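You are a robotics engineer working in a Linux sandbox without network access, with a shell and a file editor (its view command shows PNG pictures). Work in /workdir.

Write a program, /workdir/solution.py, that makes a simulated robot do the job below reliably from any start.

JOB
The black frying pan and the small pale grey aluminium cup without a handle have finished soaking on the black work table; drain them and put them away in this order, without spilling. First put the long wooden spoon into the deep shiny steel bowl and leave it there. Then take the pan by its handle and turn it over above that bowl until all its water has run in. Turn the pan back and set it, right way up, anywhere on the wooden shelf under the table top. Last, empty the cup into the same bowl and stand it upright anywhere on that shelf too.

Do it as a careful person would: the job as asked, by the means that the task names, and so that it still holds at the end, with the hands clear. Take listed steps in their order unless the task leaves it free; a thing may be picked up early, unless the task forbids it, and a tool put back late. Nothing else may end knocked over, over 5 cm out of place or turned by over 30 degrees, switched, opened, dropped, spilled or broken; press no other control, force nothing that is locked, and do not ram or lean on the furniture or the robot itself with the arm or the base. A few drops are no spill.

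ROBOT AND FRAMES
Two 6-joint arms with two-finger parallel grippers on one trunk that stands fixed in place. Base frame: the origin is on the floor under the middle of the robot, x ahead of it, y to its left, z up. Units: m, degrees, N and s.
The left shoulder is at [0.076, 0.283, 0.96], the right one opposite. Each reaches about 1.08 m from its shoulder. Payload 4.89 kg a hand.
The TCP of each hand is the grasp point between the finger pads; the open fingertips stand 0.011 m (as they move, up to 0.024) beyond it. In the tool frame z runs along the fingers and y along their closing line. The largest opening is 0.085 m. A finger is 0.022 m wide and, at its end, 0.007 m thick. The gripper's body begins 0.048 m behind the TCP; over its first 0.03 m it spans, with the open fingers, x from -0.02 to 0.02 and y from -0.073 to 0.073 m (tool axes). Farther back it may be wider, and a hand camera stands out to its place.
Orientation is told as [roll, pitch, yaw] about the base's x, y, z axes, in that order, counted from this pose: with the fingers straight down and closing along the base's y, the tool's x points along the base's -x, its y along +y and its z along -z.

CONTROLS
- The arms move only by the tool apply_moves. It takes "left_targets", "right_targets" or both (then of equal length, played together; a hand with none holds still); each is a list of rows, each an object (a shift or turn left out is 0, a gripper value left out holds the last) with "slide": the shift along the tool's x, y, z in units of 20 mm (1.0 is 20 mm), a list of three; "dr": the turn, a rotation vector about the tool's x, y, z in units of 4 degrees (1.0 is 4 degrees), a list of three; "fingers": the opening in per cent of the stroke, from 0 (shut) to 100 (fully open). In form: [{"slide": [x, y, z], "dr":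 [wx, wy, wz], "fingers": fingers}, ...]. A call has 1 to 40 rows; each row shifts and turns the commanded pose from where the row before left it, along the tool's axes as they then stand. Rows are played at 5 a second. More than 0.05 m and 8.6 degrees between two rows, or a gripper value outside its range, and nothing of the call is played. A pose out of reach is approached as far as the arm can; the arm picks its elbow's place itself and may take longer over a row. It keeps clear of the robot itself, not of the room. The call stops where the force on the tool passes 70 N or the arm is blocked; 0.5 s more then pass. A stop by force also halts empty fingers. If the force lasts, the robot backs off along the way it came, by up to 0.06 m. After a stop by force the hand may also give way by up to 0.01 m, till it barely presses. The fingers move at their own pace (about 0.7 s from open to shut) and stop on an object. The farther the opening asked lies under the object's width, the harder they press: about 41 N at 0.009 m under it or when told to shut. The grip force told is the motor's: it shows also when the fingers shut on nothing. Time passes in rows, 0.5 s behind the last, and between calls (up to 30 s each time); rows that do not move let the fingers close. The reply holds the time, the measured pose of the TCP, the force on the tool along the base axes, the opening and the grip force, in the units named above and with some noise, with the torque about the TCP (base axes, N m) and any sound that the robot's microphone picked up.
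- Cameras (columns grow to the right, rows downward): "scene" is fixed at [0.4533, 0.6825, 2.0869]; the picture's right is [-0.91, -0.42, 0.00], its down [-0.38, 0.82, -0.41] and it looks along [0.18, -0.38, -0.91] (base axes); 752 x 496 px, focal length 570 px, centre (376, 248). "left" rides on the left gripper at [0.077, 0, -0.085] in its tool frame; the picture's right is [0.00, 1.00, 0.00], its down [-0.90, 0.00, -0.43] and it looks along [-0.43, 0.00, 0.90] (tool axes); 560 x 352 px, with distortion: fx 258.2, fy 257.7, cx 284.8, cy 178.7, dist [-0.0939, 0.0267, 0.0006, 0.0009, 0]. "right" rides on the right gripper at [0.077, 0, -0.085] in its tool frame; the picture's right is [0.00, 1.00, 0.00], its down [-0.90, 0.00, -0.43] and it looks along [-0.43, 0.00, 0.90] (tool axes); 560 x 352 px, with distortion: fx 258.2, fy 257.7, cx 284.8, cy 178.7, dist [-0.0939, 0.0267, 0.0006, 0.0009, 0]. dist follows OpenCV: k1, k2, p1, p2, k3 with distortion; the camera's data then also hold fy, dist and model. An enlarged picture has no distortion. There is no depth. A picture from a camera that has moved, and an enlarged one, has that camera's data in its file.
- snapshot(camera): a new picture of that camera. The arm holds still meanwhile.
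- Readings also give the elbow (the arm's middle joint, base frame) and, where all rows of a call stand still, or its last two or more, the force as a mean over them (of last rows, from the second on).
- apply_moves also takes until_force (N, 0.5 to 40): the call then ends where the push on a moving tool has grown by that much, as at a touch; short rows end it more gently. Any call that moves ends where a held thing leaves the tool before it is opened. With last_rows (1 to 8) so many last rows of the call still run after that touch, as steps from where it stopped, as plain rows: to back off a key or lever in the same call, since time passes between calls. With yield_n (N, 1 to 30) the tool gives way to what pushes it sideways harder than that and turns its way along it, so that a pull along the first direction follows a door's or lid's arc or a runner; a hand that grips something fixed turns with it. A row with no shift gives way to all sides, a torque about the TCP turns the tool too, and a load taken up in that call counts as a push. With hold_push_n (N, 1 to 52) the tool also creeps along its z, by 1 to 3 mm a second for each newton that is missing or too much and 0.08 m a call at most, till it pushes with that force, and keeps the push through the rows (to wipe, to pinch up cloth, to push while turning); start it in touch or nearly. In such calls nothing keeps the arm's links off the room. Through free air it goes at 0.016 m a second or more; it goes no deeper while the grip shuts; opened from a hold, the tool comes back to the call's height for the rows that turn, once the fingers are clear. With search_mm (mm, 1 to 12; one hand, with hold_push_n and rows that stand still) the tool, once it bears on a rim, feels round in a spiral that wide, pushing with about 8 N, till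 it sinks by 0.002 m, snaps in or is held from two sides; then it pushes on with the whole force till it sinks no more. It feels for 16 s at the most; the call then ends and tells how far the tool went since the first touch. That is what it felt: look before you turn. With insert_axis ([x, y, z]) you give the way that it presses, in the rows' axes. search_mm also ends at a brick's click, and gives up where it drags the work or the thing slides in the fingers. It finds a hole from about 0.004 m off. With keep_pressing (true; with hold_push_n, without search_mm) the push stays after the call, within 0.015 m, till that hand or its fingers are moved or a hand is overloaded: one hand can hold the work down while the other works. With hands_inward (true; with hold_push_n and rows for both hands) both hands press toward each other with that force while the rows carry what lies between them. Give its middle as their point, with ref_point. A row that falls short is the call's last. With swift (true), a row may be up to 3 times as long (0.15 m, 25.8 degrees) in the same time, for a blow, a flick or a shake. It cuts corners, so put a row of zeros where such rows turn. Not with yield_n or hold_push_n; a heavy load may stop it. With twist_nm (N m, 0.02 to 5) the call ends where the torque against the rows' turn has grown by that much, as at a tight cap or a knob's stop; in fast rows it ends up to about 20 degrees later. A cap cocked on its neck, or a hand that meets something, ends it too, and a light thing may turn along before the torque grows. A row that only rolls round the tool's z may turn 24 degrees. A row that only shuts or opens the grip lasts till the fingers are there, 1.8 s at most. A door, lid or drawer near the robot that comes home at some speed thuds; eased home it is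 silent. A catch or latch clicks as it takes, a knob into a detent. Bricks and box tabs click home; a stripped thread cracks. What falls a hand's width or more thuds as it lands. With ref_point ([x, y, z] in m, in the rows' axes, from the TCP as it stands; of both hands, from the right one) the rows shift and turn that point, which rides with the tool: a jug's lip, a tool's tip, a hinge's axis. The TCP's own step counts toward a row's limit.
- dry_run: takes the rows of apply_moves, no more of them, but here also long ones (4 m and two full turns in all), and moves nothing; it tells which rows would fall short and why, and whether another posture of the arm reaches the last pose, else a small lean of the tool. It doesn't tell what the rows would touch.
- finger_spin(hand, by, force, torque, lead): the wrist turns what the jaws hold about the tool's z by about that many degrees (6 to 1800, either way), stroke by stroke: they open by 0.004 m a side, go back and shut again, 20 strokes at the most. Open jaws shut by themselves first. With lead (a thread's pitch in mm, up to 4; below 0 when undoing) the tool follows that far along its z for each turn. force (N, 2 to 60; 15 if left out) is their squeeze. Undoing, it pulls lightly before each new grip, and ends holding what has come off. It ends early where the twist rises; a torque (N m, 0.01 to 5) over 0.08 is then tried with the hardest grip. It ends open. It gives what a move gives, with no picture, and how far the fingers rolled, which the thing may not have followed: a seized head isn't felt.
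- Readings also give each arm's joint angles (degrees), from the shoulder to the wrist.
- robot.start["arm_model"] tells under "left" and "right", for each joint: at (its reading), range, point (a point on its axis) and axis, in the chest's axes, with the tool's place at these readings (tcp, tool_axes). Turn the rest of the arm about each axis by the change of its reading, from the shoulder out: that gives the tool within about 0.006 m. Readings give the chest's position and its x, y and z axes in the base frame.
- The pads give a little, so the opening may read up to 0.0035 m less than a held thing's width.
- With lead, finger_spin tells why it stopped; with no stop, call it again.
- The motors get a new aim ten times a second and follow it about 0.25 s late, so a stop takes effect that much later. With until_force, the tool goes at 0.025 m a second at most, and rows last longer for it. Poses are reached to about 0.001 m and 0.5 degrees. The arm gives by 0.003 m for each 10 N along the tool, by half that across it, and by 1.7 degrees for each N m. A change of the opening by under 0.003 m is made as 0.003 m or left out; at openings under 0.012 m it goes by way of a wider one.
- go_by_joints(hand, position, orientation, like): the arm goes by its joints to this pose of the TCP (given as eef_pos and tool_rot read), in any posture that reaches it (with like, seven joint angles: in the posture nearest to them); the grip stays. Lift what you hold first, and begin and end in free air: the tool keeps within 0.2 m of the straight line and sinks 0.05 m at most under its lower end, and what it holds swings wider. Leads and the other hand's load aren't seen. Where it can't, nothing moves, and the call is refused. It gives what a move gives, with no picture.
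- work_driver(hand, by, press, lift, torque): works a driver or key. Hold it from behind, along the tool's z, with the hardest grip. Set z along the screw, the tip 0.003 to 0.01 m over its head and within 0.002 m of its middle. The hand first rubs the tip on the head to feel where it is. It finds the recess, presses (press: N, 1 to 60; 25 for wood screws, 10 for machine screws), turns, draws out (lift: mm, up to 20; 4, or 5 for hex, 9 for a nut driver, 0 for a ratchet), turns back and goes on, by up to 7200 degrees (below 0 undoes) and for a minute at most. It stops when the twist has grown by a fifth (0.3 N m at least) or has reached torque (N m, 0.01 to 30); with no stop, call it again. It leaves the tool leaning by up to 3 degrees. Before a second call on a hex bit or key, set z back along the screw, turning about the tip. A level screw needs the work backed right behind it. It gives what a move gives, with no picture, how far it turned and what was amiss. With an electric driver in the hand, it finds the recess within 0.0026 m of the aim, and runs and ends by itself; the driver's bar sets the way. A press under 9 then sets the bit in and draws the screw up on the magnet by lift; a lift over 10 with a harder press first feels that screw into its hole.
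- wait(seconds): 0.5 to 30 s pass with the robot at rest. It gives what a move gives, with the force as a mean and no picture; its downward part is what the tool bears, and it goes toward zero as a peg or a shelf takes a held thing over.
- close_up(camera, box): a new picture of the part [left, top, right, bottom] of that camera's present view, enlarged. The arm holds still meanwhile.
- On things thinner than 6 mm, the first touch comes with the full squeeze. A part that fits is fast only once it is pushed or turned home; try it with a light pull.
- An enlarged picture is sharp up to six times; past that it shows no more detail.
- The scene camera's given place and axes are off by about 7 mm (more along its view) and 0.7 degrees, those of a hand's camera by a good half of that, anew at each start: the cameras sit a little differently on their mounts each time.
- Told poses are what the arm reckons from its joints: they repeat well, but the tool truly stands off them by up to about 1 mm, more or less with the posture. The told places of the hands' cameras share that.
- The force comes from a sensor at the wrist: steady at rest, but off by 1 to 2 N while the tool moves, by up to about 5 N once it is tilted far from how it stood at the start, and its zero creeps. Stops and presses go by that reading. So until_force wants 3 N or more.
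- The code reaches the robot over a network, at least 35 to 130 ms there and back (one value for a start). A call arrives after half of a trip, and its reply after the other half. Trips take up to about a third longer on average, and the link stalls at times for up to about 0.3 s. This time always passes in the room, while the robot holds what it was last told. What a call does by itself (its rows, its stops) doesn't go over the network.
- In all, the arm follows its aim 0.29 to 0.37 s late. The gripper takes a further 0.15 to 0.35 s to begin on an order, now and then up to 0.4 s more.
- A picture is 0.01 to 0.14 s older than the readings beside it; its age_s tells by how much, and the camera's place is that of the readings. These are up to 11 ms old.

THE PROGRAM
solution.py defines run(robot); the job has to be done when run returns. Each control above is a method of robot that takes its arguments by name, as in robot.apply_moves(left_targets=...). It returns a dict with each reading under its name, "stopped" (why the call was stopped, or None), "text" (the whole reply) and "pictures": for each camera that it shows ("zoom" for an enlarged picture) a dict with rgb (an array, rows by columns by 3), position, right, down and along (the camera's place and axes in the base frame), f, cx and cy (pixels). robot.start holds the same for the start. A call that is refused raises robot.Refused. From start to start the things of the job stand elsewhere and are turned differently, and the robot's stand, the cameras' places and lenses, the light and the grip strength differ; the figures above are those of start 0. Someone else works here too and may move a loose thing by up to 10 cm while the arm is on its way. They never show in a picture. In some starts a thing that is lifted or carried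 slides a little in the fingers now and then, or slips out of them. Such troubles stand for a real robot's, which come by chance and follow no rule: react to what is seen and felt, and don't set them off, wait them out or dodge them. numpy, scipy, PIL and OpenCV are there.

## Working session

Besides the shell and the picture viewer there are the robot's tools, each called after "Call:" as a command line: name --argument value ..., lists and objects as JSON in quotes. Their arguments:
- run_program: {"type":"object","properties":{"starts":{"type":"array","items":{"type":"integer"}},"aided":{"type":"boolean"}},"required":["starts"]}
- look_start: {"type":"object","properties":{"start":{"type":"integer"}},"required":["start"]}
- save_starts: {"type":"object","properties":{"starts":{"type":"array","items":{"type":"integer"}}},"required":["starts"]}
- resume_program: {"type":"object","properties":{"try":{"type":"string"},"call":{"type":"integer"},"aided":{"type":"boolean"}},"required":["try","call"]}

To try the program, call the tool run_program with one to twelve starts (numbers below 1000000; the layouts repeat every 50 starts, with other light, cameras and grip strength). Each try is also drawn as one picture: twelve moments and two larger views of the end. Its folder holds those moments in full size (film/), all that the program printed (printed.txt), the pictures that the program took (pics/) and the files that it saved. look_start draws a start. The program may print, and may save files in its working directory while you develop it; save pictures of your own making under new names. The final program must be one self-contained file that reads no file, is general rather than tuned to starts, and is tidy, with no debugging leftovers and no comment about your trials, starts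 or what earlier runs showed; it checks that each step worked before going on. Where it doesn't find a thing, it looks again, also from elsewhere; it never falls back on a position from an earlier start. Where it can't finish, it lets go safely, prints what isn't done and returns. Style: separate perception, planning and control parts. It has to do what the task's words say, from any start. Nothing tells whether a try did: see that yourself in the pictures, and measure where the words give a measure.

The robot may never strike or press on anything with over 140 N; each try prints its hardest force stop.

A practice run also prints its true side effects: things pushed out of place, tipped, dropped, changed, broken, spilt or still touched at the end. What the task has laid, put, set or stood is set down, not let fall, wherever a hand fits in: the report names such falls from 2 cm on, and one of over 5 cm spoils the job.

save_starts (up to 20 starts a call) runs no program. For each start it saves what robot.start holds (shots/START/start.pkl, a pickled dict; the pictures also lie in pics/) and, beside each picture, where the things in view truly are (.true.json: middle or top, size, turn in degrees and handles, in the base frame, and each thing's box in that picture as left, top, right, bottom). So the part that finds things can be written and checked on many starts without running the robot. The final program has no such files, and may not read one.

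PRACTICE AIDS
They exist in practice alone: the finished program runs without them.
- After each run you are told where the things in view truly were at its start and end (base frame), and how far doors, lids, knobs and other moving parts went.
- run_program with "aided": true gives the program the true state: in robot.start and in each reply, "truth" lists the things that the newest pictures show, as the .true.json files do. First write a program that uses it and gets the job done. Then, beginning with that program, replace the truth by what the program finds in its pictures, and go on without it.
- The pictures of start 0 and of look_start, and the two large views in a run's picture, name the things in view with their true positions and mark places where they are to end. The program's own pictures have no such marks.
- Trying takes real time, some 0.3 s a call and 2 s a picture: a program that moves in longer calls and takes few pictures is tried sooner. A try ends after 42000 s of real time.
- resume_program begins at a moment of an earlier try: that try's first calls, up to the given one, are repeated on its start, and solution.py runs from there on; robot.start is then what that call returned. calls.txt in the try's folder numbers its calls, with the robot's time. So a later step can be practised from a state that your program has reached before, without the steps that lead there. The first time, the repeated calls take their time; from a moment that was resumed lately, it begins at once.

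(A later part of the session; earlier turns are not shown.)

Call:
run_program --starts '[40,41,42,43,44,45,46,47,48,49]'

```text
start 40: the program ran to its end; ended at 333 s after 114 calls; force stops 0; side effects: spilled 4 ml or g; rack bowl was pushed out of place; something was spilt; picture: runs/052_start40/film.png
truly, at the start (base frame, m): wooden spoon middle [0.731, 0.5, 0.984], turned -90.0 degrees; deep steel bowl middle [0.672, 0.227, 0.978], turned 88.0 degrees; frying pan middle [0.818, 0.5, 0.971], turned 0.0 degrees; aluminium cup middle [0.611, -0.14, 0.968], turned -117.0 degrees
truly, at the end (base frame, m): wooden spoon middle [0.609, 0.262, 1.032], turned -60.0 degrees; deep steel bowl middle [0.649, 0.202, 0.978], turned 163.0 degrees; frying pan middle [0.754, 0.25, 0.468], turned -125.0 degrees; work table shelf top [1.0, 0.59, 0.425], turned -90.0 degrees; aluminium cup middle [0.779, 0.537, 0.465], turned -126.0 degrees; walnut middle [0.904, 0.786, 0.445], turned 97.0 degrees; walnut middle [0.945, 0.777, 0.445], turned 147.0 degrees; walnut middle [0.93, 0.804, 0.445], turned 177.0 degrees; walnut middle [0.908, 0.829, 0.445], turned 172.0 degrees; walnut middle [0.976, 0.782, 0.445], turned 81.0 degrees; walnut middle [0.999, 0.763, 0.445], turned 63.0 degrees; walnut middle [0.967, 0.809, 0.459], turned 164.0 degrees; walnut middle [0.948, 0.832, 0.445], turned -46.0 degrees; red basket middle [0.97, 0.83, 0.46], turned -90.0 degrees; walnut middle [0.969, 0.848, 0.458], turned -64.0 degrees; walnut middle [0.991, 0.826, 0.445], turned -37.0 degrees
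truly, parts that move: cherry stoner plunger slides from 0 (shut) to 22 (open) mm: -0 at the start, -0 to -0 on the way, -0 at the end; nutcracker lever turns from 0 (shut) to 80 (open) degrees: 0 at the start, 0 to 0 on the way, 0 at the end
Done: the spoon is in the bowl, and the pan and the cup stand drained on the shelf.

start 41: the program ran to its end; ended at 342 s after 113 calls; force stops 0; side effects: none; picture: runs/052_start41/film.png
truly, at the start (base frame, m): wooden spoon middle [0.731, 0.5, 0.984], turned -90.0 degrees; deep steel bowl middle [0.772, 0.24, 0.978], turned 84.0 degrees; frying pan middle [0.818, 0.5, 0.971], turned 0.0 degrees; aluminium cup middle [0.612, -0.031, 0.968], turned -101.0 degrees
truly, at the end (base frame, m): wooden spoon middle [0.818, 0.295, 1.033], turned -132.0 degrees; deep steel bowl middle [0.772, 0.239, 0.978], turned 84.0 degrees; frying pan middle [0.767, 0.214, 0.468], turned -135.0 degrees; work table shelf top [1.0, 0.59, 0.425], turned -90.0 degrees; aluminium cup middle [0.777, 0.47, 0.465], turned -107.0 degrees; walnut middle [0.945, 0.777, 0.445], turned 147.0 degrees; walnut middle [0.976, 0.782, 0.445], turned 81.0 degrees; walnut middle [0.999, 0.763, 0.445], turned 63.0 degrees; red basket middle [0.97, 0.83, 0.46], turned -90.0 degrees
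truly, parts that move: cherry stoner plunger slides from 0 (shut) to 22 (open) mm: -0 at the start, -0 to -0 on the way, -0 at the end; press lever turns from 0 (shut) to 62 (open) degrees: 0 at the start, 0 to 0 on the way, 0 at the end; nutcracker lever turns from 0 (shut) to 80 (open) degrees: 0 at the start, 0 to 0 on the way, 0 at the end
Done: the spoon is in the bowl, and the pan and the cup stand drained on the shelf.

start 42: the program ran to its end; ended at 345 s after 115 calls; force stops 0; side effects: none; picture: runs/052_start42/film.png
truly, at the start (base frame, m): wooden spoon middle [0.731, 0.5, 0.984], turned -90.0 degrees; deep steel bowl middle [0.686, 0.185, 0.978], turned 91.0 degrees; frying pan middle [0.818, 0.5, 0.971], turned 0.0 degrees; aluminium cup middle [0.656, -0.219, 0.968], turned 39.0 degrees
truly, at the end (base frame, m): wooden spoon middle [0.723, 0.247, 1.034], turned -120.0 degrees; deep steel bowl middle [0.686, 0.184, 0.978], turned 91.0 degrees; frying pan middle [0.759, 0.215, 0.468], turned -133.0 degrees; work table shelf top [1.0, 0.59, 0.425], turned -90.0 degrees; aluminium cup middle [0.775, 0.487, 0.465], turned 67.0 degrees; walnut middle [0.904, 0.786, 0.445], turned 97.0 degrees; walnut middle [0.945, 0.777, 0.445], turned 147.0 degrees; walnut middle [0.93, 0.804, 0.445], turned 177.0 degrees; walnut middle [0.908, 0.829, 0.445], turned 172.0 degrees; walnut middle [0.976, 0.782, 0.445], turned 81.0 degrees; walnut middle [0.999, 0.763, 0.445], turned 63.0 degrees; walnut middle [0.967, 0.809, 0.459], turned 164.0 degrees; walnut middle [0.948, 0.832, 0.445], turned -46.0 degrees; walnut middle [0.925, 0.85, 0.462], turned -130.0 degrees; walnut middle [0.905, 0.867, 0.445], turned -91.0 degrees
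truly, parts that move: cherry stoner plunger slides from 0 (shut) to 22 (open) mm: -0 at the start, -0 to -0 on the way, -0 at the end; nutcracker lever turns from 0 (shut) to 80 (open) degrees: 0 at the start, 0 to 0 on the way, 0 at the end
Done: the spoon is in the bowl, and the pan and the cup stand drained on the shelf.

start 43: the program ran to its end; ended at 350 s after 141 calls; force stops 0; side effects: something was spilt; picture: runs/052_start43/film.png
truly, at the start (base frame, m): wooden spoon middle [0.731, 0.5, 0.984], turned -90.0 degrees; deep steel bowl middle [0.695, 0.224, 0.978], turned 0.0 degrees; frying pan middle [0.818, 0.5, 0.971], turned 0.0 degrees; aluminium cup middle [0.724, -0.027, 0.968], turned -159.0 degrees
truly, at the end (base frame, m): wooden spoon middle [0.73, 0.287, 1.034], turned -120.0 degrees; deep steel bowl middle [0.695, 0.223, 0.978], turned 0.0 degrees; frying pan middle [0.616, 0.565, 0.971], turned -112.0 degrees; aluminium cup middle [0.724, -0.027, 0.968], turned -159.0 degrees; sour cherry middle [0.894, 0.578, 0.942], turned -90.0 degrees; sour cherry middle [0.894, 0.601, 0.942], turned -90.0 degrees; saucer middle [0.905, 0.59, 0.937], turned -90.0 degrees; sour cherry middle [0.917, 0.578, 0.942], turned -90.0 degrees; sour cherry middle [0.917, 0.601, 0.942], turned -90.0 degrees
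truly, parts that move: cherry stoner plunger slides from 0 (shut) to 22 (open) mm: -0 at the start, -0 to -0 on the way, -0 at the end; nutcracker lever turns from 0 (shut) to 80 (open) degrees: 0 at the start, 0 to 0 on the way, 0 at the end
Trouble: there is no room to turn the pan over
Trouble: there is no room to turn the pan over
Trouble: there is no room to turn the pan over
Trouble: there is no room to turn the pan over
Not done: drain the pan and set it on the shelf; empty the cup and stand it on the shelf

start 44: the program ran to its end; ended at 357 s after 116 calls; force stops 0; side effects: none; picture: runs/052_start44/film.png
truly, at the start (base frame, m): wooden spoon middle [0.731, 0.5, 0.984], turned -90.0 degrees; deep steel bowl middle [0.77, 0.2, 0.978], turned -90.0 degrees; frying pan middle [0.818, 0.5, 0.971], turned 0.0 degrees; aluminium cup middle [0.76, -0.195, 0.968], turned 46.0 degrees
truly, at the end (base frame, m): wooden spoon middle [0.81, 0.265, 1.034], turned -120.0 degrees; deep steel bowl middle [0.772, 0.203, 0.978], turned -90.0 degrees; frying pan middle [0.777, 0.209, 0.468], turned -138.0 degrees; work table shelf top [1.0, 0.59, 0.425], turned -90.0 degrees; aluminium cup middle [0.787, 0.461, 0.465], turned 53.0 degrees; walnut middle [0.945, 0.777, 0.445], turned 147.0 degrees; walnut middle [0.976, 0.782, 0.445], turned 81.0 degrees; walnut middle [0.999, 0.763, 0.445], turned 63.0 degrees; red basket middle [0.97, 0.83, 0.46], turned -90.0 degrees
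truly, parts that move: cherry stoner plunger slides from 0 (shut) to 22 (open) mm: -0 at the start, -0 to -0 on the way, -0 at the end; press lever turns from 0 (shut) to 62 (open) degrees: 0 at the start, 0 to 0 on the way, 0 at the end; nutcracker lever turns from 0 (shut) to 80 (open) degrees: 0 at the start, 0 to 0 on the way, 0 at the end
Done: the spoon is in the bowl, and the pan and the cup stand drained on the shelf.

start 45: the program ran to its end; ended at 14 s after 9 calls; force stops 0; side effects: none; picture: runs/052_start45/film.png
truly, at the start (base frame, m): wooden spoon middle [0.731, -0.3, 0.984], turned -90.0 degrees; deep steel bowl middle [0.679, -0.61, 0.978], turned 178.0 degrees; frying pan middle [0.818, -0.3, 0.971], turned 0.0 degrees; aluminium cup middle [0.756, -0.914, 0.968], turned 102.0 degrees
truly, at the end (base frame, m): wooden spoon middle [0.731, -0.3, 0.984], turned -90.0 degrees; deep steel bowl middle [0.679, -0.61, 0.978], turned 178.0 degrees; frying pan middle [0.818, -0.3, 0.971], turned 0.0 degrees; aluminium cup middle [0.756, -0.914, 0.968], turned 102.0 degrees
Trouble: there is no room to watch the bowl
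Trouble: there is no room to watch the bowl
Trouble: there is no room to watch the bowl
Trouble: there is no room to watch the bowl
Not done: find the shelf; put the spoon into the bowl; drain the pan and set it on the shelf; empty the cup and stand it on the shelf

start 46: the program ran to its end; ended at 345 s after 113 calls; force stops 0; side effects: none; picture: runs/052_start46/film.png
truly, at the start (base frame, m): wooden spoon middle [0.731, 0.5, 0.984], turned -90.0 degrees; deep steel bowl middle [0.843, 0.229, 0.978], turned 6.0 degrees; frying pan middle [0.818, 0.5, 0.971], turned 0.0 degrees; aluminium cup middle [0.672, 0.035, 0.968], turned 16.0 degrees
truly, at the end (base frame, m): wooden spoon middle [0.898, 0.286, 1.031], turned -135.0 degrees; deep steel bowl middle [0.846, 0.233, 0.978], turned 0.0 degrees; frying pan middle [0.773, 0.209, 0.468], turned -136.0 degrees; work table shelf top [1.0, 0.59, 0.425], turned -90.0 degrees; aluminium cup middle [0.779, 0.465, 0.465], turned 0.0 degrees; walnut middle [0.904, 0.786, 0.445], turned 97.0 degrees; walnut middle [0.945, 0.777, 0.445], turned 147.0 degrees; walnut middle [0.908, 0.829, 0.445], turned 172.0 degrees; walnut middle [0.976, 0.782, 0.445], turned 81.0 degrees; walnut middle [0.999, 0.763, 0.445], turned 63.0 degrees; walnut middle [0.905, 0.867, 0.445], turned -91.0 degrees; red basket middle [0.97, 0.83, 0.46], turned -90.0 degrees
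truly, parts that move: cherry stoner plunger slides from 0 (shut) to 22 (open) mm: -0 at the start, -0 to -0 on the way, -0 at the end; press lever turns from 0 (shut) to 62 (open) degrees: 0 at the start, 0 to 0 on the way, 0 at the end; nutcracker lever turns from 0 (shut) to 80 (open) degrees: 0 at the start, 0 to 0 on the way, 0 at the end
Done: the spoon is in the bowl, and the pan and the cup stand drained on the shelf.

start 47: the program ran to its end; ended at 330 s after 111 calls; force stops 0; side effects: none; picture: runs/052_start47/film.png
truly, at the start (base frame, m): wooden spoon middle [0.731, 0.5, 0.984], turned -90.0 degrees; deep steel bowl middle [0.683, 0.2, 0.978], turned -27.0 degrees; frying pan middle [0.818, 0.5, 0.971], turned 0.0 degrees; aluminium cup middle [0.768, 0.012, 0.968], turned -103.0 degrees
truly, at the end (base frame, m): wooden spoon middle [0.727, 0.258, 1.034], turned -129.0 degrees; deep steel bowl middle [0.682, 0.199, 0.978], turned -27.0 degrees; frying pan middle [0.773, 0.203, 0.468], turned -137.0 degrees; work table shelf top [1.0, 0.59, 0.425], turned -90.0 degrees; aluminium cup middle [0.781, 0.463, 0.465], turned -117.0 degrees; walnut middle [0.945, 0.777, 0.445], turned 147.0 degrees; walnut middle [0.976, 0.782, 0.445], turned 81.0 degrees; walnut middle [0.999, 0.763, 0.445], turned 63.0 degrees; red basket middle [0.97, 0.83, 0.46], turned -90.0 degrees
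truly, parts that move: cherry stoner plunger slides from 0 (shut) to 22 (open) mm: -0 at the start, -0 to -0 on the way, -0 at the end; nutcracker lever turns from 0 (shut) to 80 (open) degrees: 0 at the start, 0 to 0 on the way, 0 at the end
Done: the spoon is in the bowl, and the pan and the cup stand drained on the shelf.

start 48: the program ran to its end; ended at 343 s after 116 calls; force stops 0; side effects: none; picture: runs/052_start48/film.png
truly, at the start (base frame, m): wooden spoon middle [0.731, 0.5, 0.984], turned -90.0 degrees; deep steel bowl middle [0.721, 0.194, 0.978], turned 62.0 degrees; frying pan middle [0.818, 0.5, 0.971], turned 0.0 degrees; aluminium cup middle [0.709, -0.193, 0.968], turned 145.0 degrees
truly, at the end (base frame, m): wooden spoon middle [0.752, 0.265, 1.031], turned -113.0 degrees; deep steel bowl middle [0.723, 0.196, 0.978], turned 67.0 degrees; frying pan middle [0.778, 0.203, 0.468], turned -139.0 degrees; work table shelf top [1.0, 0.59, 0.425], turned -90.0 degrees; aluminium cup middle [0.786, 0.469, 0.465], turned 140.0 degrees; walnut middle [0.945, 0.777, 0.445], turned 147.0 degrees; walnut middle [0.976, 0.782, 0.445], turned 81.0 degrees; walnut middle [0.999, 0.763, 0.445], turned 63.0 degrees; red basket middle [0.97, 0.83, 0.46], turned -90.0 degrees
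truly, parts that move: cherry stoner plunger slides from 0 (shut) to 22 (open) mm: -0 at the start, -0 to -0 on the way, -0 at the end; press lever turns from 0 (shut) to 62 (open) degrees: 0 at the start, 0 to 0 on the way, 0 at the end; nutcracker lever turns from 0 (shut) to 80 (open) degrees: 0 at the start, 0 to 0 on the way, 0 at the end
Done: the spoon is in the bowl, and the pan and the cup stand drained on the shelf.

start 49: the program ran to its end; ended at 331 s after 111 calls; force stops 0; side effects: none; picture: runs/052_start49/film.png
truly, at the start (base frame, m): wooden spoon middle [0.731, 0.5, 0.984], turned -90.0 degrees; deep steel bowl middle [0.73, 0.223, 0.978], turned 110.0 degrees; frying pan middle [0.818, 0.5, 0.971], turned 0.0 degrees; aluminium cup middle [0.759, -0.008, 0.968], turned 78.0 degrees
truly, at the end (base frame, m): wooden spoon middle [0.762, 0.291, 1.031], turned -115.0 degrees; deep steel bowl middle [0.73, 0.223, 0.978], turned 110.0 degrees; frying pan middle [0.78, 0.207, 0.468], turned -139.0 degrees; work table shelf top [1.0, 0.59, 0.425], turned -90.0 degrees; aluminium cup middle [0.789, 0.468, 0.465], turned 60.0 degrees; walnut middle [0.945, 0.777, 0.445], turned 147.0 degrees; walnut middle [0.976, 0.782, 0.445], turned 81.0 degrees; walnut middle [0.999, 0.763, 0.445], turned 63.0 degrees; red basket middle [0.97, 0.83, 0.46], turned -90.0 degrees
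truly, parts that move: cherry stoner plunger slides from 0 (shut) to 22 (open) mm: -0 at the start, -0 to -0 on the way, -0 at the end; press lever turns from 0 (shut) to 62 (open) degrees: 0 at the start, 0 to 0 on the way, 0 at the end; nutcracker lever turns from 0 (shut) to 80 (open) degrees: 0 at the start, 0 to 0 on the way, 0 at the end
Done: the spoon is in the bowl, and the pan and the cup stand drained on the shelf.
```

```bash
cd /workdir && cat src/c_model.py && ls runs/052_start40/pics runs/052_start40/film | tr '\n' ' '
```

```text
# ================================================================================================
# Planning: the arm and the room
# ================================================================================================
def dot(a, b):
    return (a * b).sum(-1)


def beads(start, end, radius, count):
    """Spheres (middle, radius) that fill a link."""
    return [(start + (end - start) * k, radius) for k in np.linspace(0, 1, count)]


def joined(links, *names):
    """The spheres of several links as (middles for each pose, radii)."""
    return np.concatenate([links[name][0] for name in names], 1), np.concatenate([links[name][1] for name in names])


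def sphere_gap(a, b):
    squares = dot(a[0], a[0])[:, :, None] + dot(b[0], b[0])[:, None] - 2 * a[0] @ np.swapaxes(b[0], 1, 2)
    return (np.sqrt(np.abs(squares)) - a[1][:, None] - b[1]).min((1, 2))


class ArmModel:
    """Closed-form kinematics of an arm (elbow up) and its links as spheres. The right arm mirrors the left."""
    JOINTS = [0, 1, 3, 4, 5, 6]
    GRIPPER = np.array([(0, y * side, z, radius) for side in (1, -1) for y, z, radius
                        in ((0.02, 0, 0.018), (0.028, -0.028, 0.018), (0.044, -0.058, 0.021), (0.042, -0.085, 0.02))]
                       + [(0.08, 0, -0.097, 0.027), (-0.042, 0, -0.102, 0.022)]
                       + [(0, 0, z, 0.04) for z in np.linspace(-0.105, -0.3, 6)])

    def __init__(self, start, side):
        model = start['arm_model'][LEFT]
        self.flipped = False
        self.mirror = np.diag([1.0, 1.0 if side == LEFT else -1.0, 1.0, 1.0])
        points = np.array(model['point'])[self.JOINTS]
        axes = np.array(model['axis'])[self.JOINTS]
        self.limits = np.array(model['range'])[self.JOINTS]
        self.base = points[0] + start['chest position']
        flat = points - np.outer((points - points[0]) @ axes[1], axes[1])
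        self.upper, self.fore = np.linalg.norm(np.diff(flat[1:4], axis=0), axis=1)
        self.aside = (points[0] - points[4]) @ axes[1]
        self.wrist = (points[5] - points[4]) @ axes[4]
        self.hand = np.linalg.norm(points[4] + self.wrist * axes[4] - model['tcp'])

    def frames(self, joints):
        """The arm plane's normal, the elbow, the forearm's end in the wrist's plane, and the wrist's axis."""
        pan, lift, bend, pitch = np.radians(joints[:, :4]).T
        ahead = np.c_[np.cos(pan), -np.sin(pan), 0 * pan]

        def leaning(angle):
            return ahead * np.sin(angle)[:, None] + Z * np.cos(angle)[:, None]
        normal = np.cross(Z, ahead)
        elbow = self.base + self.upper * leaning(lift)
        joint = elbow + self.fore * leaning(lift + bend) - self.aside * normal
        return normal, elbow, joint, leaning(lift + bend - pitch + np.pi / 2)

    def tool_poses(self, joints):
        normal, _, joint, axis = self.frames(joints)
        swing, roll = np.radians(joints[:, 4:5]), np.radians(joints[:, 5:6])
        along = -normal * np.cos(swing) - np.cross(axis, normal) * np.sin(swing)
        across = -axis * np.cos(roll) + np.cross(along, axis) * np.sin(roll)
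        poses = shift(*(joint + self.wrist * axis + self.hand * along).T)
        poses[:, :3, :3] = np.stack([across, np.cross(along, across), along], -1)
        return self.mirror @ poses @ self.mirror

    def joints(self, poses):
        """Joint angles for an array of tool poses; a pose out of reach gets a straight elbow."""
        poses = self.mirror @ poses @ self.mirror
        along, across = poses[:, :3, 2], poses[:, :3, 0]
        reach = place(poses) - self.hand * along - self.base
        azimuth = np.arctan2(reach[:, 1], reach[:, 0])
        azimuth += np.arcsin(np.minimum(self.aside / np.hypot(reach[:, 0], reach[:, 1]), 1))
        ahead = np.c_[np.cos(azimuth), np.sin(azimuth), 0 * azimuth]
        normal = np.cross(Z, ahead)
        swing = np.arccos(np.clip(-dot(along, normal), -0.999999, 0.999999)) * (-1 if self.flipped else 1)
        axis = np.cross(along, normal) / np.sin(swing)[:, None]
        out, up = dot(reach - self.wrist * axis, ahead), reach[:, 2] - self.wrist * axis[:, 2]
        cosine = (out ** 2 + up ** 2 - self.upper ** 2 - self.fore ** 2) / (2 * self.upper * self.fore)
        bend = np.arccos(np.clip(cosine, -1, 1))
        lift = np.arctan2(out, up) - np.arctan2(self.fore * np.sin(bend), self.upper + self.fore * np.cos(bend))
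        pitch = lift + bend + np.pi / 2 - np.arctan2(dot(axis, ahead), axis[:, 2])
        roll = np.arctan2(dot(np.cross(axis, across), along), -dot(axis, across))
        joints = np.degrees(np.c_[-azimuth, lift, bend, pitch, swing, roll])
        middle = self.limits.mean(1)
        joints[0] = (joints[0] - middle + 180) % 360 - 180 + middle
        return np.degrees(np.unwrap(np.radians(joints), axis=0))

    def links(self, joints, poses):
        normal, elbow, joint, axis = (vectors @ self.mirror[:3, :3] for vectors in self.frames(joints))
        fore_end, centre = joint + self.aside * normal, joint + self.wrist * axis
        base = np.broadcast_to(self.base @ self.mirror[:3, :3], elbow.shape)
        links = {
            'base': beads(base, base - 0.14 * Z, 0.07, 3),
            'upper': beads(base - 0.138 * normal, elbow - 0.138 * normal, 0.055, 7)
            + beads(elbow - 0.16 * normal, elbow + 0.01 * normal, 0.06, 4),
            'fore': beads(elbow, fore_end, 0.042, 9),
            'wrist': beads(fore_end + 0.02 * normal, joint, 0.042, 4) + beads(joint - 0.02 * axis, centre, 0.042, 3),
        }
        links = {name: (np.stack([s[0] for s in spheres], 1), np.array([s[1] for s in spheres]))
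                 for name, spheres in links.items()}
        return {**links, 'hand': (carry_points(poses, self.GRIPPER[:, :3]), self.GRIPPER[:, 3])}

    @staticmethod
    def own_room(links, poses):
        """How much nearer the arm may come to itself before the robot keeps it clear."""
        cuff = carry_points(poses, np.array([[0, 0, -0.098]])), np.array([0.077])
        return np.min([sphere_gap(links['hand'], links['fore']), sphere_gap(cuff, links['fore']),
                       sphere_gap(joined(links, 'wrist', 'hand'), joined(links, 'base', 'upper')) - 0.025], axis=0)


def box(low, high):
    """Obstacles are functions that give the distance of points from them."""
    def distance(points):
        out = np.maximum(np.array(low) - points, points - np.array(high))
        return np.linalg.norm(np.maximum(out, 0), axis=-1) + np.minimum(out.max(-1), 0)
    return distance


def drum(rim, radius):
    """An upright cylinder that ends at the given middle of its rim."""
    def distance(points):
        out = np.stack([np.linalg.norm(points[..., :2] - rim[:2], axis=-1) - radius,
                        np.maximum(points[..., 2] - rim[2], rim[2] - 0.1 - points[..., 2])], -1)
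        return np.linalg.norm(np.maximum(out, 0), axis=-1) + np.minimum(out.max(-1), 0)
    return distance


def rod(start, end, radius):
    def distance(points):
        part = np.clip((points - start) @ (end - start) / np.sum((end - start) ** 2), 0, 1)
        return np.linalg.norm(points - start - part[..., None] * (end - start), axis=-1) - radius
    return distance


def body(vessel):
    """Points on the outside of a vessel, in its frame."""
    middle = (vessel.radius + vessel.foot_radius) / 2
    return np.vstack([ring(vessel.radius), ring(middle + 0.005, -vessel.height / 2),
                      ring(vessel.foot_radius, -vessel.height), ring(vessel.foot_radius / 2, -vessel.height, 8)])


def outline(vessel):
    handle = [handle_point(reach) for reach in np.linspace(0.17, HANDLE_END, 5) if vessel is PAN]
    return np.vstack([body(vessel), *handle])


class Room:
    """What is known to stand about, and how much room a motion of the arms leaves."""
    METRES_PER_DEGREE = 0.002

    def __init__(self, arms, hands):
        self.arms, self.hands = arms, hands
        self.obstacles = {'stand': box([-0.15, -0.53, 0.0], [0.16, 0.53, 0.81])}

    def add_table(self, edge):
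        """Only the front strip counts as free: low things stand behind it, and tall ones farther back."""
        self.obstacles['table'] = box([edge, -2, TABLE_TOP - TABLE_THICKNESS], [2, 2, TABLE_TOP])
        self.obstacles['low things'] = box([edge + 0.28, -2, TABLE_TOP], [2, 2, TABLE_TOP + 0.09])
        self.obstacles['tall things'] = box([edge + 0.49, -2, TABLE_TOP], [2, 2, TABLE_TOP + 0.45])

    def add_shelf(self, shelf):
        self.obstacles['shelf'] = box([shelf.front, -2, 0], [2, 2, SHELF_TOP])
        self.obstacles['right leg'] = box([shelf.front - 0.04, -2, 0], [2, shelf.right, TABLE_TOP - 0.08])
        self.obstacles['left leg'] = box([shelf.front - 0.04, shelf.left, 0], [2, 2, TABLE_TOP - 0.08])
        for number, (low, high) in enumerate(shelf.taken):
            self.obstacles[f'shelf thing {number}'] = box([*low, SHELF_TOP], [*high, SHELF_TOP + 0.15])

    def add_vessel(self, vessel, pose):
        wall = drum(place(pose), vessel.radius)
        handle = rod(*carry_points(pose, np.array([handle_point(PAN.radius), handle_point(HANDLE_END)])), 0.015)
        self.obstacles[vessel.name] = (lambda p: np.minimum(wall(p), handle(p))) if vessel is PAN else wall

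    def add_spoon(self, pose):
        self.obstacles['spoon'] = rod(place(pose), place(pose @ shift(SPOON_LENGTH)), SPOON_RADIUS)

    def arm_spheres(self, side):
        poses = self.hands[side][None]
        links = self.arms[side].links(self.arms[side].joints(poses), poses)
        middles, radii = joined(links, 'upper', 'fore', 'wrist', 'hand')
        return middles[0], radii

    def distance(self, points, ignore=()):
        return min(distance(points).min() for name, distance in self.obstacles.items() if name not in ignore)

    def margins(self, moves, load=None, ignore=(), load_ignores=()):
        """Room left by joints, links and load at each step. Moves are tool poses by side; other arms stand still."""
        obstacles = {name: distance for name, distance in self.obstacles.items() if name not in ignore}
        result, links = {}, {}
        for side, arm in self.arms.items():
            poses = moves.get(side, self.hands[side][None])
            joints = arm.joints(poses)
            links[side] = own = arm.links(joints, poses)
            if side not in moves:
                continue
            to_limit = np.minimum(joints - arm.limits[:, 0], arm.limits[:, 1] - joints).min(1)
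            to_singular = np.minimum(90 - np.abs(np.abs(joints[:, 4]) - 90), joints[:, 2]) - 10
            result[side, 'joints'] = np.minimum(to_limit, to_singular) * self.METRES_PER_DEGREE
            result[side, 'itself'] = arm.own_room(own, poses)
            points, radii = joined(own, 'upper', 'fore', 'wrist', 'hand')
            for name, distance in obstacles.items():
                result[side, name] = (distance(points) - radii).min(1)
        result[LEFT, RIGHT] = sphere_gap(*(joined(own, *own) for own in links.values())) - 0.008
        if load is not None:
            for name in obstacles.keys() - set(load_ignores):
                result['load', name] = obstacles[name](load).min(1)
            for side, own in links.items():
                parts = joined(own, 'base', 'upper', 'fore', *(() if side in moves else ('wrist', 'hand')))
                result['load', side] = sphere_gap((load[:, ::2], np.zeros(load[:, ::2].shape[1])), parts)
        return result

    def margin(self, moves, load=None, ignore=(), load_ignores=()):
        return least(self.margins(moves, load, ignore, load_ignores))


runs/052_start40/film: 00_0s.png 01_23s.png 02_43s.png 03_66s.png 04_90s.png 05_114s.png 06_127s.png 07_154s.png 08_195s.png 09_239s.png 10_290s.png 11_333s.png  runs/052_start40/pics: 000_left.json 000_left.png 000_right.json 000_right.png 000_scene.json 000_scene.png 002_left.json 002_left.png 003_right.json 003_right.png 006_right.json 006_right.png 008_left.json 008_left.png 009_right.json 009_right.png 012_left.json 012_left.png 013_right.json 013_right.png 016_left.json 016_left.png 018_left.json 018_left.png 025_right.json 025_right.png 029_right.json 029_right.png 032_left.json 032_left.png 033_right.json 033_right.png 034_right.json 034_right.png 037_left.json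 037_left.png 038_right.json 038_right.png 039_right.json 039_right.png 040_zoom.json 040_zoom.png 045_left.json 045_left.png 064_left.json 064_left.png 065_right.json 065_right.png 066_right.json 066_right.png 067_zoom.json 067_zoom.png 074_zoom.json 074_zoom.png 083_zoom.json 083_zoom.png 087_zoom.json 087_zoom.png 090_zoom.json 090_zoom.png 113_right.json 113_right.png 115_right.json 115_right.png 116_zoom.json 116_zoom.png 119_left.json 119_left.png 121_left.json 121_left.png 125_left.json 125_left.png 128_left.json 128_left.png 129_right.json 129_right.png 139_left.json 139_left.png 145_left.json 145_left.png 
```

```bash
cd /workdir && cat src/d_plan.py
```

```text
# ================================================================================================
# Planning: grips and motions. A grip is the tool's pose in the frame of the thing it holds.
# ================================================================================================
TIGHT, NEEDED, AMPLE = 0.004, 0.008, 0.04
STAND_OFF, OVER_HANDLE, OVER_SPOT = 0.07, 0.15, 0.05
# How far the corners of a path may shift and turn, relative to each other.
LEVEL, ANY_WAY = np.array([1, 1, 1, 200, 0, 0]), np.array([1, 1, 1, 200, 100, 100])
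SPOON_BALANCE, SPOON_RISE, OVER_SPOON = 0.135, 0.14, 0.13
SPOON_LEAN, SPOON_REST = 50.0, 41.5
# By tilt: how high the lip must be over the bowl's rim for the vessel and the hands to clear it,
# and after how many seconds each tilt is reached, so that the water runs in a thin, even stream.
LIP_OVER_BOWL = {PAN: PchipInterpolator((0, 20, 40, 90, 140), (0.076, 0.052, 0.03, 0.028, 0.04)),
                 CUP: PchipInterpolator((0, 45, 60, 90, 140), (0.1, 0.07, 0.062, 0.048, 0.048))}
TILT_TIMES = {PAN: ((0, 10, 20, 26, 36, 60, 140), (0, 1.8, 5, 6.6, 8.4, 11, 17)),
              CUP: ((0, 20, 50, 85, 140), (0, 1.4, 3.4, 5.6, 8.2))}


def least(margins, only=None):
    return min(room.min() for parts, room in margins.items() if only is None or only in parts)


def easing(margins):
    """A row for each kind of margin along a way. A tight start doesn't count against the way out of it."""
    rows = np.array(list(margins.values()))
    return rows + np.maximum(0.012 - rows[:, :1], 0) * np.maximum(np.linspace(1, -3, rows.shape[1]), 0)


def best(what, options, margin, cost=lambda option: 0.0, needed=NEEDED, ample=AMPLE):
    """The option that leaves most room, up to an ample margin, at least cost."""
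    chosen, score = None, -np.inf
    for option in sorted(options, key=cost):
        if ample - cost(option) <= score:
            break
        room = margin(option)
        if room >= needed and min(room, ample) - cost(option) > score:
            chosen, score = option, min(room, ample) - cost(option)
    if chosen is None:
        raise Trouble(f'there is no room to {what}')
    return chosen


def eased(what, sketches, freedom, margins):
    """The corners of a way that leaves room: the most promising sketch, with its inner corners shifted as needed."""
    def rooms(corners):
        return easing(margins(corners))

    def lack(corners):
        return np.maximum(AMPLE - rooms(corners), 0).ravel()

    def roomy(corners, wanted):
        """Whether the way leaves this much, as far as its ends allow."""
        rows = rooms(corners)
        fractions = np.linspace(0, 1, rows.shape[1])
        ends = np.minimum(rows[:, :1] + 0.06 * fractions, rows[:, -1:] + 0.06 * fractions[::-1])
        allowed = np.minimum(ends, rows[:, [0, -1]].max(1)[:, None]) - 0.003
        return rows.min() > NEEDED and np.all(rows > np.minimum(wanted, allowed))

    def shifted(values, corners):
        return corners + np.pad(values.reshape(len(corners) - 2, -1) * freedom, ((1, 1), (0, 0)))
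    results = []
    for corners in sorted(np.array(sketches, float), key=lambda corners: np.sum(lack(corners) ** 2))[:3]:
        if not roomy(corners, 0.032):
            values = least_squares(lambda values: np.r_[lack(shifted(values, corners)) ** 1.5, 0.004 * values],
                                   np.zeros(corners[1:-1].size), x_scale=0.05, max_nfev=20, ftol=0.01).x
            corners = shifted(values, corners)
        if roomy(corners, 0.022):
            return corners
        results.append(corners)
    return best(what, results, lambda corners: rooms(corners).min(), lambda corners: np.sum(lack(corners) ** 2), TIGHT)


def spoon_grips(spoon):
    """From above at its point of balance, so that it has no urge to swing, with the fingertips clear of the table."""
    tools = [spoon @ shift(SPOON_BALANCE) @ turn(Y, lean) @ turn(Z, flip) @ FINGERS_DOWN @ shift(z=-0.006)
             for lean, flip in product((25, 10), (180, 0))]
    return [inverse(spoon) @ tool @ shift(z=min(0, place(tool)[2] - TABLE_TOP - 0.028)) for tool in tools]


def pan_pinch(lean):
    """From above on the handle. It can't bear the pan, but slides and turns it on the table."""
    return shift(*handle_point(0.18)) @ turn(Y, -lean) @ turn(Z, 180) @ FINGERS_DOWN


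def handle_grip(reach, slant, roll=0.0):
    handle = shift(*handle_point(reach)) @ turn(Y, -HANDLE_SLOPE)
    return handle @ turn(X, roll) @ turn(Z, slant) @ turn(Y, -90) @ turn(Z, -90) @ shift(z=-0.005)


# The left hand bears the pan at its neck. The right one holds the handle's end down, with its pads set off to where
# that end strives. Its jaws hold best from above and below, and reach farther from the sides.
PAN_GRIPS = [{LEFT: handle_grip(0.175, -73), RIGHT: handle_grip(0.297, slant, roll) @ shift(-0.003)}
             for slant, roll in ((-5, 0), (25, 90))]
# From the side, camera on top, where the cup's wall is steep and still narrow enough for the jaws.
CUP_GRIP = shift(z=0.045 - CUP.height) @ turn(Y, -75) @ turn(Z, 180) @ FINGERS_DOWN @ shift(z=-0.005)


def cup_pinch(angle, flip):
    """From above on the cup's wall."""
    return turn(Z, angle) @ shift(CUP.radius - 0.002) @ turn(Y, 7) @ turn(Z, 90 + flip) @ FINGERS_DOWN @ shift(z=0.004)


def looking(target, distance, way, dip, roll=180.0):
    """Tool pose whose camera has the target in the part of its picture that the fingers leave free."""
    camera = shift(*target) @ turn(Z, way - 90) @ turn(X, -90 - dip) @ shift(z=-distance) @ turn(Z, roll) @ turn(X, -9)
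    return camera @ inverse(CAMERA)


def spoon_in_bowl(bowl, angle, lean):
    """The spoon with its tip just over the bowl's bottom."""
    return shift(*place(bowl)) @ turn(Z, angle) @ shift(-0.032, 0, 0.012 - BOWL.height) @ turn(Y, -lean)


def pan_in_hands(pan, hands_then, hands_now):
    """Where the pan is now, by how the line through both hands has shifted and turned since they gripped it."""
    carried = hands_now[LEFT] @ inverse(hands_then[LEFT])
    pivot = place(hands_now[LEFT])
    twist = np.cross(unit(place(carried @ hands_then[RIGHT]) - pivot), unit(place(hands_now[RIGHT]) - pivot))
    return shift(*pivot) @ spin(twist) @ shift(*-pivot) @ carried @ pan


@dataclass(frozen=True)
class Pour:
    """A vessel's turn about its lip, which stays low over the bowl's middle."""
    vessel: Vessel
    lip: float       # the way from the lip to the vessel's middle, counted from its heading
    first: float     # its heading while level
    last: float      # its heading from a tilt of 120 degrees on
    tilt: float      # the farthest tilt

    def poses(self, bowl, tilts):
        tilts = np.asarray(tilts, float)
        way = np.interp(tilts, (0, 120), (self.first, self.last)) + self.lip
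        lip = shift(*place(bowl)) @ turn(Z, way) @ shift(0.005, 0, LIP_OVER_BOWL[self.vessel](tilts))
        return lip @ turn(Y, -tilts) @ shift(self.vessel.radius) @ turn(Z, -self.lip)

    def tilts(self, rate):
        """The tilts at this many steps a second, with a gentle start and end."""
        angles, times = TILT_TIMES[self.vessel]
        tilts = PchipInterpolator(times, angles)(np.arange(0, np.interp(self.tilt, angles, times), 1 / rate))
        return gaussian_filter1d(np.r_[[0.0] * 3, tilts, [self.tilt] * 5], 1.5, mode='nearest')


class Planner:
    """Chooses among ways to do each step by the room that they leave."""

    def __init__(self, start, hands):
        self.arms = {side: ArmModel(start, side) for side in BOTH}
        self.room = Room(self.arms, hands)
        self.hands, self.edge, self.shelf, self.pan_grips = hands, None, None, None

    @contextmanager
    def wrist_flipped(self):
        """Plan for the left arm's other posture, in which its camera stays on top of a level hand."""
        before, self.arms[LEFT].flipped = self.arms[LEFT].flipped, True
        try:
            yield
        finally:
            self.arms[LEFT].flipped = before

    def carrying_margins(self, vessel, grips, poses, ignore=(), load_ignores=()):
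        return self.room.margins({side: poses @ grip for side, grip in grips.items()},
                                 carry_points(poses, outline(vessel)), (vessel.name, *ignore), load_ignores)

    def transit(self, side, goal, load=None, ignore=()):
        """Motion with evenly turning joints: over the things or round the table's edge, well clear of the other arm."""
        arm, start = self.arms[side], self.hands[side]

        def margins(corners):
            poses = arm.tool_poses(sampled(curve(corners), 30))
            rooms = self.room.margins({side: poses}, None if load is None else carry_points(poses, load), ignore)
            return {**rooms, BOTH: 0.4 * rooms[BOTH] + 0.004}
        ways = [[moved(start, rise * Z), moved(goal, rise * Z)] for rise in (0.0, 0.1, 0.2)]
        if min(place(start)[2], place(goal)[2]) < TABLE_TOP:
            ways += [[moved(pose, [self.edge - 0.12 - place(pose)[0], aside, 0.05]) for pose in (start, goal)]
                     for aside in (0.0, 0.2, -0.2)]
        sketches = [[arm.joints(pose[None])[0] for pose in (start, *way, goal)] for way in ways]
        line = curve(eased(f'move the {side} arm', sketches, 150.0, margins))
        return {side: lambda fractions: arm.tool_poses(line(fractions))}

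    def viewpoints(self, side, target, distance, dips=(75, 55)):
        """Poses to look at a place from, the nearest first and each from another side."""
        arm = self.arms[side]
        now, rated = arm.joints(self.hands[side][None]), []
        for way, dip, roll in product(range(-90, 91, 30), dips, range(0, 360, 45)):
            pose = looking(target, distance, way, dip, roll)[None]
            sight = np.linspace(place(pose[0] @ CAMERA), target, 20)
            if self.room.margin({side: pose}) > 0.025 and self.room.obstacles['table'](sight).min() > 0.01:
                rated.append((np.linalg.norm(arm.joints(pose) - now) + 2 * abs(dip - dips[0]), way, pose[0]))
        while rated:
            _, way, pose = min(rated, key=lambda entry: entry[0])
            rated = [entry for entry in rated if abs(entry[1] - way) > 45]
            yield pose

    def lookout(self, bowl):
        """Pose from which the right hand watches the bowl, out of the left arm's way."""
        def pose(option):
            return looking(place(bowl) - 0.05 * Y, *option)
        return pose(best('watch the bowl', product((0.58, 0.68), (75, 60), (44, 36), (180, 135, 225)),
                         lambda option: self.room.margin({RIGHT: pose(option)[None]}),
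                         lambda option: 0.02 * option[0] - 1e-4 * (option[1] + option[2] - abs(option[3] - 180) / 9)))

    def route(self, what, vessel, grips, sketches, freedom, load_ignores):
        """Path of a carried vessel."""
        return rounded(eased(what, sketches, freedom, lambda corners: self.carrying_margins(
            vessel, grips, sampled(rounded(corners), 6 * len(corners)), (), load_ignores)))

    def pour_margins(self, pour, grips, bowl):
        poses = pour.poses(bowl, np.linspace(0, pour.tilt, 12))
        if pour.vessel is PAN:
            poses = np.concatenate([[moved(poses[0], OVER_SPOON * Z)], poses])
        with self.wrist_flipped():
            return self.carrying_margins(pour.vessel, grips, poses, ('pan',), ('bowl',))

    def pan_pour(self, grips, bowl):
        """The lip lies between the pan's nose and its side; the nearer the nose, the less the grips bear."""
        options = [Pour(PAN, *values) for values in product((53, 57, 61), (225, 235, 245), (285, 298, 310), (132, 120, 105))]
        return best('turn the pan over', options, lambda pour: least(self.pour_margins(pour, grips, bowl)),
                    lambda pour: pour.lip * 6e-4 - pour.tilt * 4e-4 + (pour.last - pour.first) * 5e-5, ample=0.016)

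    def choose_pan_grips(self, places):
        """The surest grips with which there is room to lift the pan, turn it over and stand it on the shelf."""
        for self.pan_grips in PAN_GRIPS:
            with suppress(Trouble):
                self.pan_goal(places, NEEDED)
                self.pan_pour(self.pan_grips, places[BOWL])
                with self.wrist_flipped():
                    return self.shelf_spot(PAN, self.pan_grips, NEEDED)

    def spoon_place(self, spoon, grips, places):
        """One of the grips, and the way that the spoon is to lean in the bowl: out of the pan's way and not over the cup."""
        bowl, free = places[BOWL], {}
        pour, (pinch, slide) = self.pan_pour(self.pan_grips, bowl), self.pan_slide(places)
        for angle in np.arange(20.0, 91, 10):
            self.room.add_spoon(spoon_in_bowl(bowl, angle, SPOON_REST))
            rooms = (self.pour_margins(pour, self.pan_grips, bowl), self.sliding_margins(pinch, slide),
                     self.lifting_margins(slide([1])[0]))
            free[angle] = min(*(least(margins, 'spoon') for margins in rooms),
                              0.01 + self.room.obstacles['spoon'](place(places[CUP]) + 0.1 * Z) / 4)
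        del self.room.obstacles['spoon']

        def margin(option):
            ends, grip = (spoon, spoon_in_bowl(bowl, option[1], SPOON_LEAN)), grips[option[0]]
            poses = np.array([spoon @ grip @ shift(z=-SPOON_RISE),
                              *(moved(end, rise * Z) @ grip for end in ends for rise in (0, SPOON_RISE))])
            return min(self.room.margin({LEFT: poses}, ignore=('pan', 'bowl', 'table', 'low things')), free[option[1]])
        number, angle = best('lean the spoon in the bowl', product(range(len(grips)), free), margin,
                             lambda option: abs(option[1] - 50) * 1e-4 + option[0] * 2e-3, ample=0.025)
        return grips[number], angle

    def lifting_margins(self, pan):
        """Room for both hands to come at the handle of a pan that stands here, and to raise it."""
        poses = shift(z=np.array([0, 0.05, 0.1, 0.15])) @ pan
        moves = {side: np.concatenate([[pan @ grip @ shift(z=-STAND_OFF)], poses @ grip])
                 for side, grip in self.pan_grips.items()}
        with self.wrist_flipped():
            return self.room.margins(moves, carry_points(np.concatenate([[pan], poses]), outline(PAN)), ('pan',), ('table',))

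    def sliding_margins(self, pinch, path):
        return self.carrying_margins(PAN, {LEFT: pinch}, sampled(path, 20), ('low things',), ('table', 'tall things'))

    def pan_goal(self, places, needed=TIGHT):
        """Where both hands can take the pan, as a corner, and how far left it has to go to turn clear of the others."""
        start = corner(places[PAN], -70)
        clear = max(place(places[vessel])[1] + vessel.radius for vessel in (BOWL, CUP))
        turning = max(start[1], clear + HANDLE_END + 0.04) if start[3] > -110 else start[1]

        def margin(goal):
            margins = self.lifting_margins(rounded([goal, goal])([0])[0])
            return min(least(margins), least(margins, 'load') - 0.02)
        goals = [np.array([self.edge + PAN.foot_radius - 0.01, clear + PAN.radius + gap, start[2], angle, 0, 0])
                 for gap in np.arange(0, 0.33, 0.025) for angle in range(-140, -109, 2)]
        return best('turn the pan', goals, margin, lambda goal: abs(goal[1] - turning) * 0.03, needed), turning

    def pan_slide(self, places):
        """Grip and path to slide the pan clear of the bowl and the cup and turn its handle out over the table's edge."""
        start, (goal, turning) = corner(places[PAN], -70), self.pan_goal(places)

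        def at(part, angle):
            return np.array([goal[0], start[1] + part * (turning - start[1]), start[2], angle, 0, 0])
        path = rounded([start, at(0.1, start[3]), at(0.5, start[3] - 12), at(1, min(start[3] - 45, -45)), at(1, -110), goal]
                       if start[3] > -90 else [start, goal])

        def lean_margin(lean):
            above = places[PAN] @ pan_pinch(lean) @ shift(z=-OVER_HANDLE)
            return min(easing(self.sliding_margins(pan_pinch(lean), path)).min(),
                       least(self.room.margins({LEFT: above[None]}), 'joints'))
        lean = best('slide the pan', (11, 20, 30, 40, 0), lean_margin, lambda lean: abs(lean - 11) * 1e-3, TIGHT, 0.025)
        return pan_pinch(lean), path

    def pan_to_bowl(self, grips, start, goal):
        """Level path from just over the table to a place high over the goal, passing above the spoon."""
        start, goal = corner(start, 240), corner(goal, 240)
        up = np.r_[start[:2], goal[2], start[3:]]
        return self.route('carry the pan to the bowl', PAN, grips, [[start, (start + 3 * up) / 4, (up + goal) / 2, goal]],
                          LEVEL, ('table',))

    def shelf_spot(self, vessel, grips, needed=TIGHT):
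        """Where the vessel is to stand on the shelf, as a corner."""
        def margin(spot):
            poses = sampled(rounded([spot, spot + [0, 0, 0.04, 0, 0, 0], spot + [-0.1, 0, 0.05, 0, 0, 0]]), 3)
            leaving = {side: poses[:1] @ grip @ shift(z=-STAND_OFF) for side, grip in grips.items()}
            return min(least(self.carrying_margins(vessel, grips, poses, (), ('shelf',))),
                       self.room.margin(leaving, ignore=(vessel.name,)))
        inset, headings = (0.025, range(204, 236, 3)) if vessel is PAN else (0.045, range(-45, 46, 15))
        x = self.shelf.front + vessel.foot_radius + inset
        spots = [np.array([x, y, SHELF_TOP + vessel.height, angle, 0, 0]) for angle in headings
                 for y in np.arange(self.shelf.right + vessel.radius, self.shelf.left - vessel.radius, 0.015)]
        return best(f'stand the {vessel.name} on the shelf', spots, margin, lambda spot: 0.003 * spot[1], needed)

    def shelf_route(self, vessel, grips, start, spot, gates, freedom):
        """Path from over the bowl through one of the gates before the table's edge to just over the spot on the shelf."""
        start, goal = corner(start, spot[3]), spot + [0, 0, OVER_SPOT, 0, 0, 0]
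        heights = (start[2], TABLE_TOP + 0.03, TABLE_TOP - 0.14)
        sketches = [[start, *(np.insert(gate, 2, z) for z in heights), goal + [-0.2, 0, 0.15, 0, 0, 0],
                     goal + [-0.08, 0, 0.03, 0, 0, 0], goal] for gate in gates]
        return self.route(f'bring the {vessel.name} to the shelf', vessel, grips, sketches, freedom, ())

    def pan_to_shelf(self, grips, start):
        spot = self.shelf_spot(PAN, grips)
        gates = [(self.edge - 0.19, y, angle, -10, -10) for y, angle in ((0.15, 230), (0.3, 245), (0.4, 260), (0.5, 275))]
        return self.shelf_route(PAN, grips, start, spot, gates, ANY_WAY)

    def cup_to_shelf(self, grips, start):
        spot = self.shelf_spot(CUP, grips)
        gates = [(self.edge - 0.11, y, angle, 0, 0) for y, angle in product((-0.1, 0.1, 0.3, 0.6, 0.8), (-60, -20, 20, 60))]
        return self.shelf_route(CUP, grips, start, spot, gates, LEVEL)

    def cup_approach(self, cup):
        """The heading from which the hand has most room to come at the cup, and that room."""
        def margin(angle):
            grasp = shift(*place(cup)) @ turn(Z, angle) @ CUP_GRIP
            poses = np.array([moved(grasp @ shift(z=-0.11), 0.06 * Z), grasp @ shift(z=-0.06), grasp, moved(grasp, 0.1 * Z)])
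            return min(AMPLE, self.room.margin({LEFT: poses}, ignore=('cup', 'table')))
        with self.wrist_flipped():
            angle = max(np.arange(-80.0, 81, 10), key=lambda angle: margin(angle) - abs(angle) * 5e-5)
            return angle, margin(angle)

    def cup_fetch(self, cup, bowl):
        """Pinch for a cup that the hand can't come at from the side, and a place near the table's edge where it can."""
        def spot_margin(spot):
            gap = self.room.distance(carry_points(spot, outline(CUP)), ('table', 'cup'))
            return min(self.cup_approach(spot)[1], gap - 0.03)

        def pinch_margin(pinch):
            poses = np.array([moved(pose, rise * Z) for pose in (cup, spot) for rise in (0, 0.12)]) @ pinch
            return self.room.margin({LEFT: poses}, ignore=('cup', 'low things'))
        spots = [shift(self.edge + 0.1, place(bowl)[1] + aside, place(cup)[2]) @ turn(Z, heading(cup))
                 for aside in (-0.2, -0.26, 0.2, 0.26, 0.32)]
        spot = best('stand the cup in the open', spots, spot_margin, lambda spot: 0.02 * difference(cup, spot)[0])
        pinches = [cup_pinch(*option) for option in product(range(0, 360, 30), (0, 180))]
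        return best('pinch the cup', pinches, pinch_margin), spot

    def cup_pour(self, grips, start, bowl):
        pours = [Pour(CUP, lip, angle, angle, 125) for lip in (-90, 90) for angle in np.arange(-60.0, 61, 15)]
        return best('empty the cup', pours, lambda pour: least(self.pour_margins(pour, grips, bowl)),
                    lambda pour: abs(pour.first - heading(start)) * 5e-5
                    + 0.05 * difference(start, pour.poses(bowl, [0])[0])[0], 0.005, 0.02)

    def cup_route(self, grips, start, goal):
        """Level path over the things on the table."""
        start, goal, height = corner(start), corner(goal, heading(start)), TABLE_TOP + BOWL.height + CUP.height + 0.03
        up, over = (np.r_[end[:2], height, end[3:]] for end in (start, goal))
        sketches = [[start, up, (up + over) / 2 - [back, 0, 0, 0, 0, 0], over, goal] for back in (0.0, 0.12)]
        return self.route('carry the cup', CUP, grips, sketches, LEVEL, ('table',))
```

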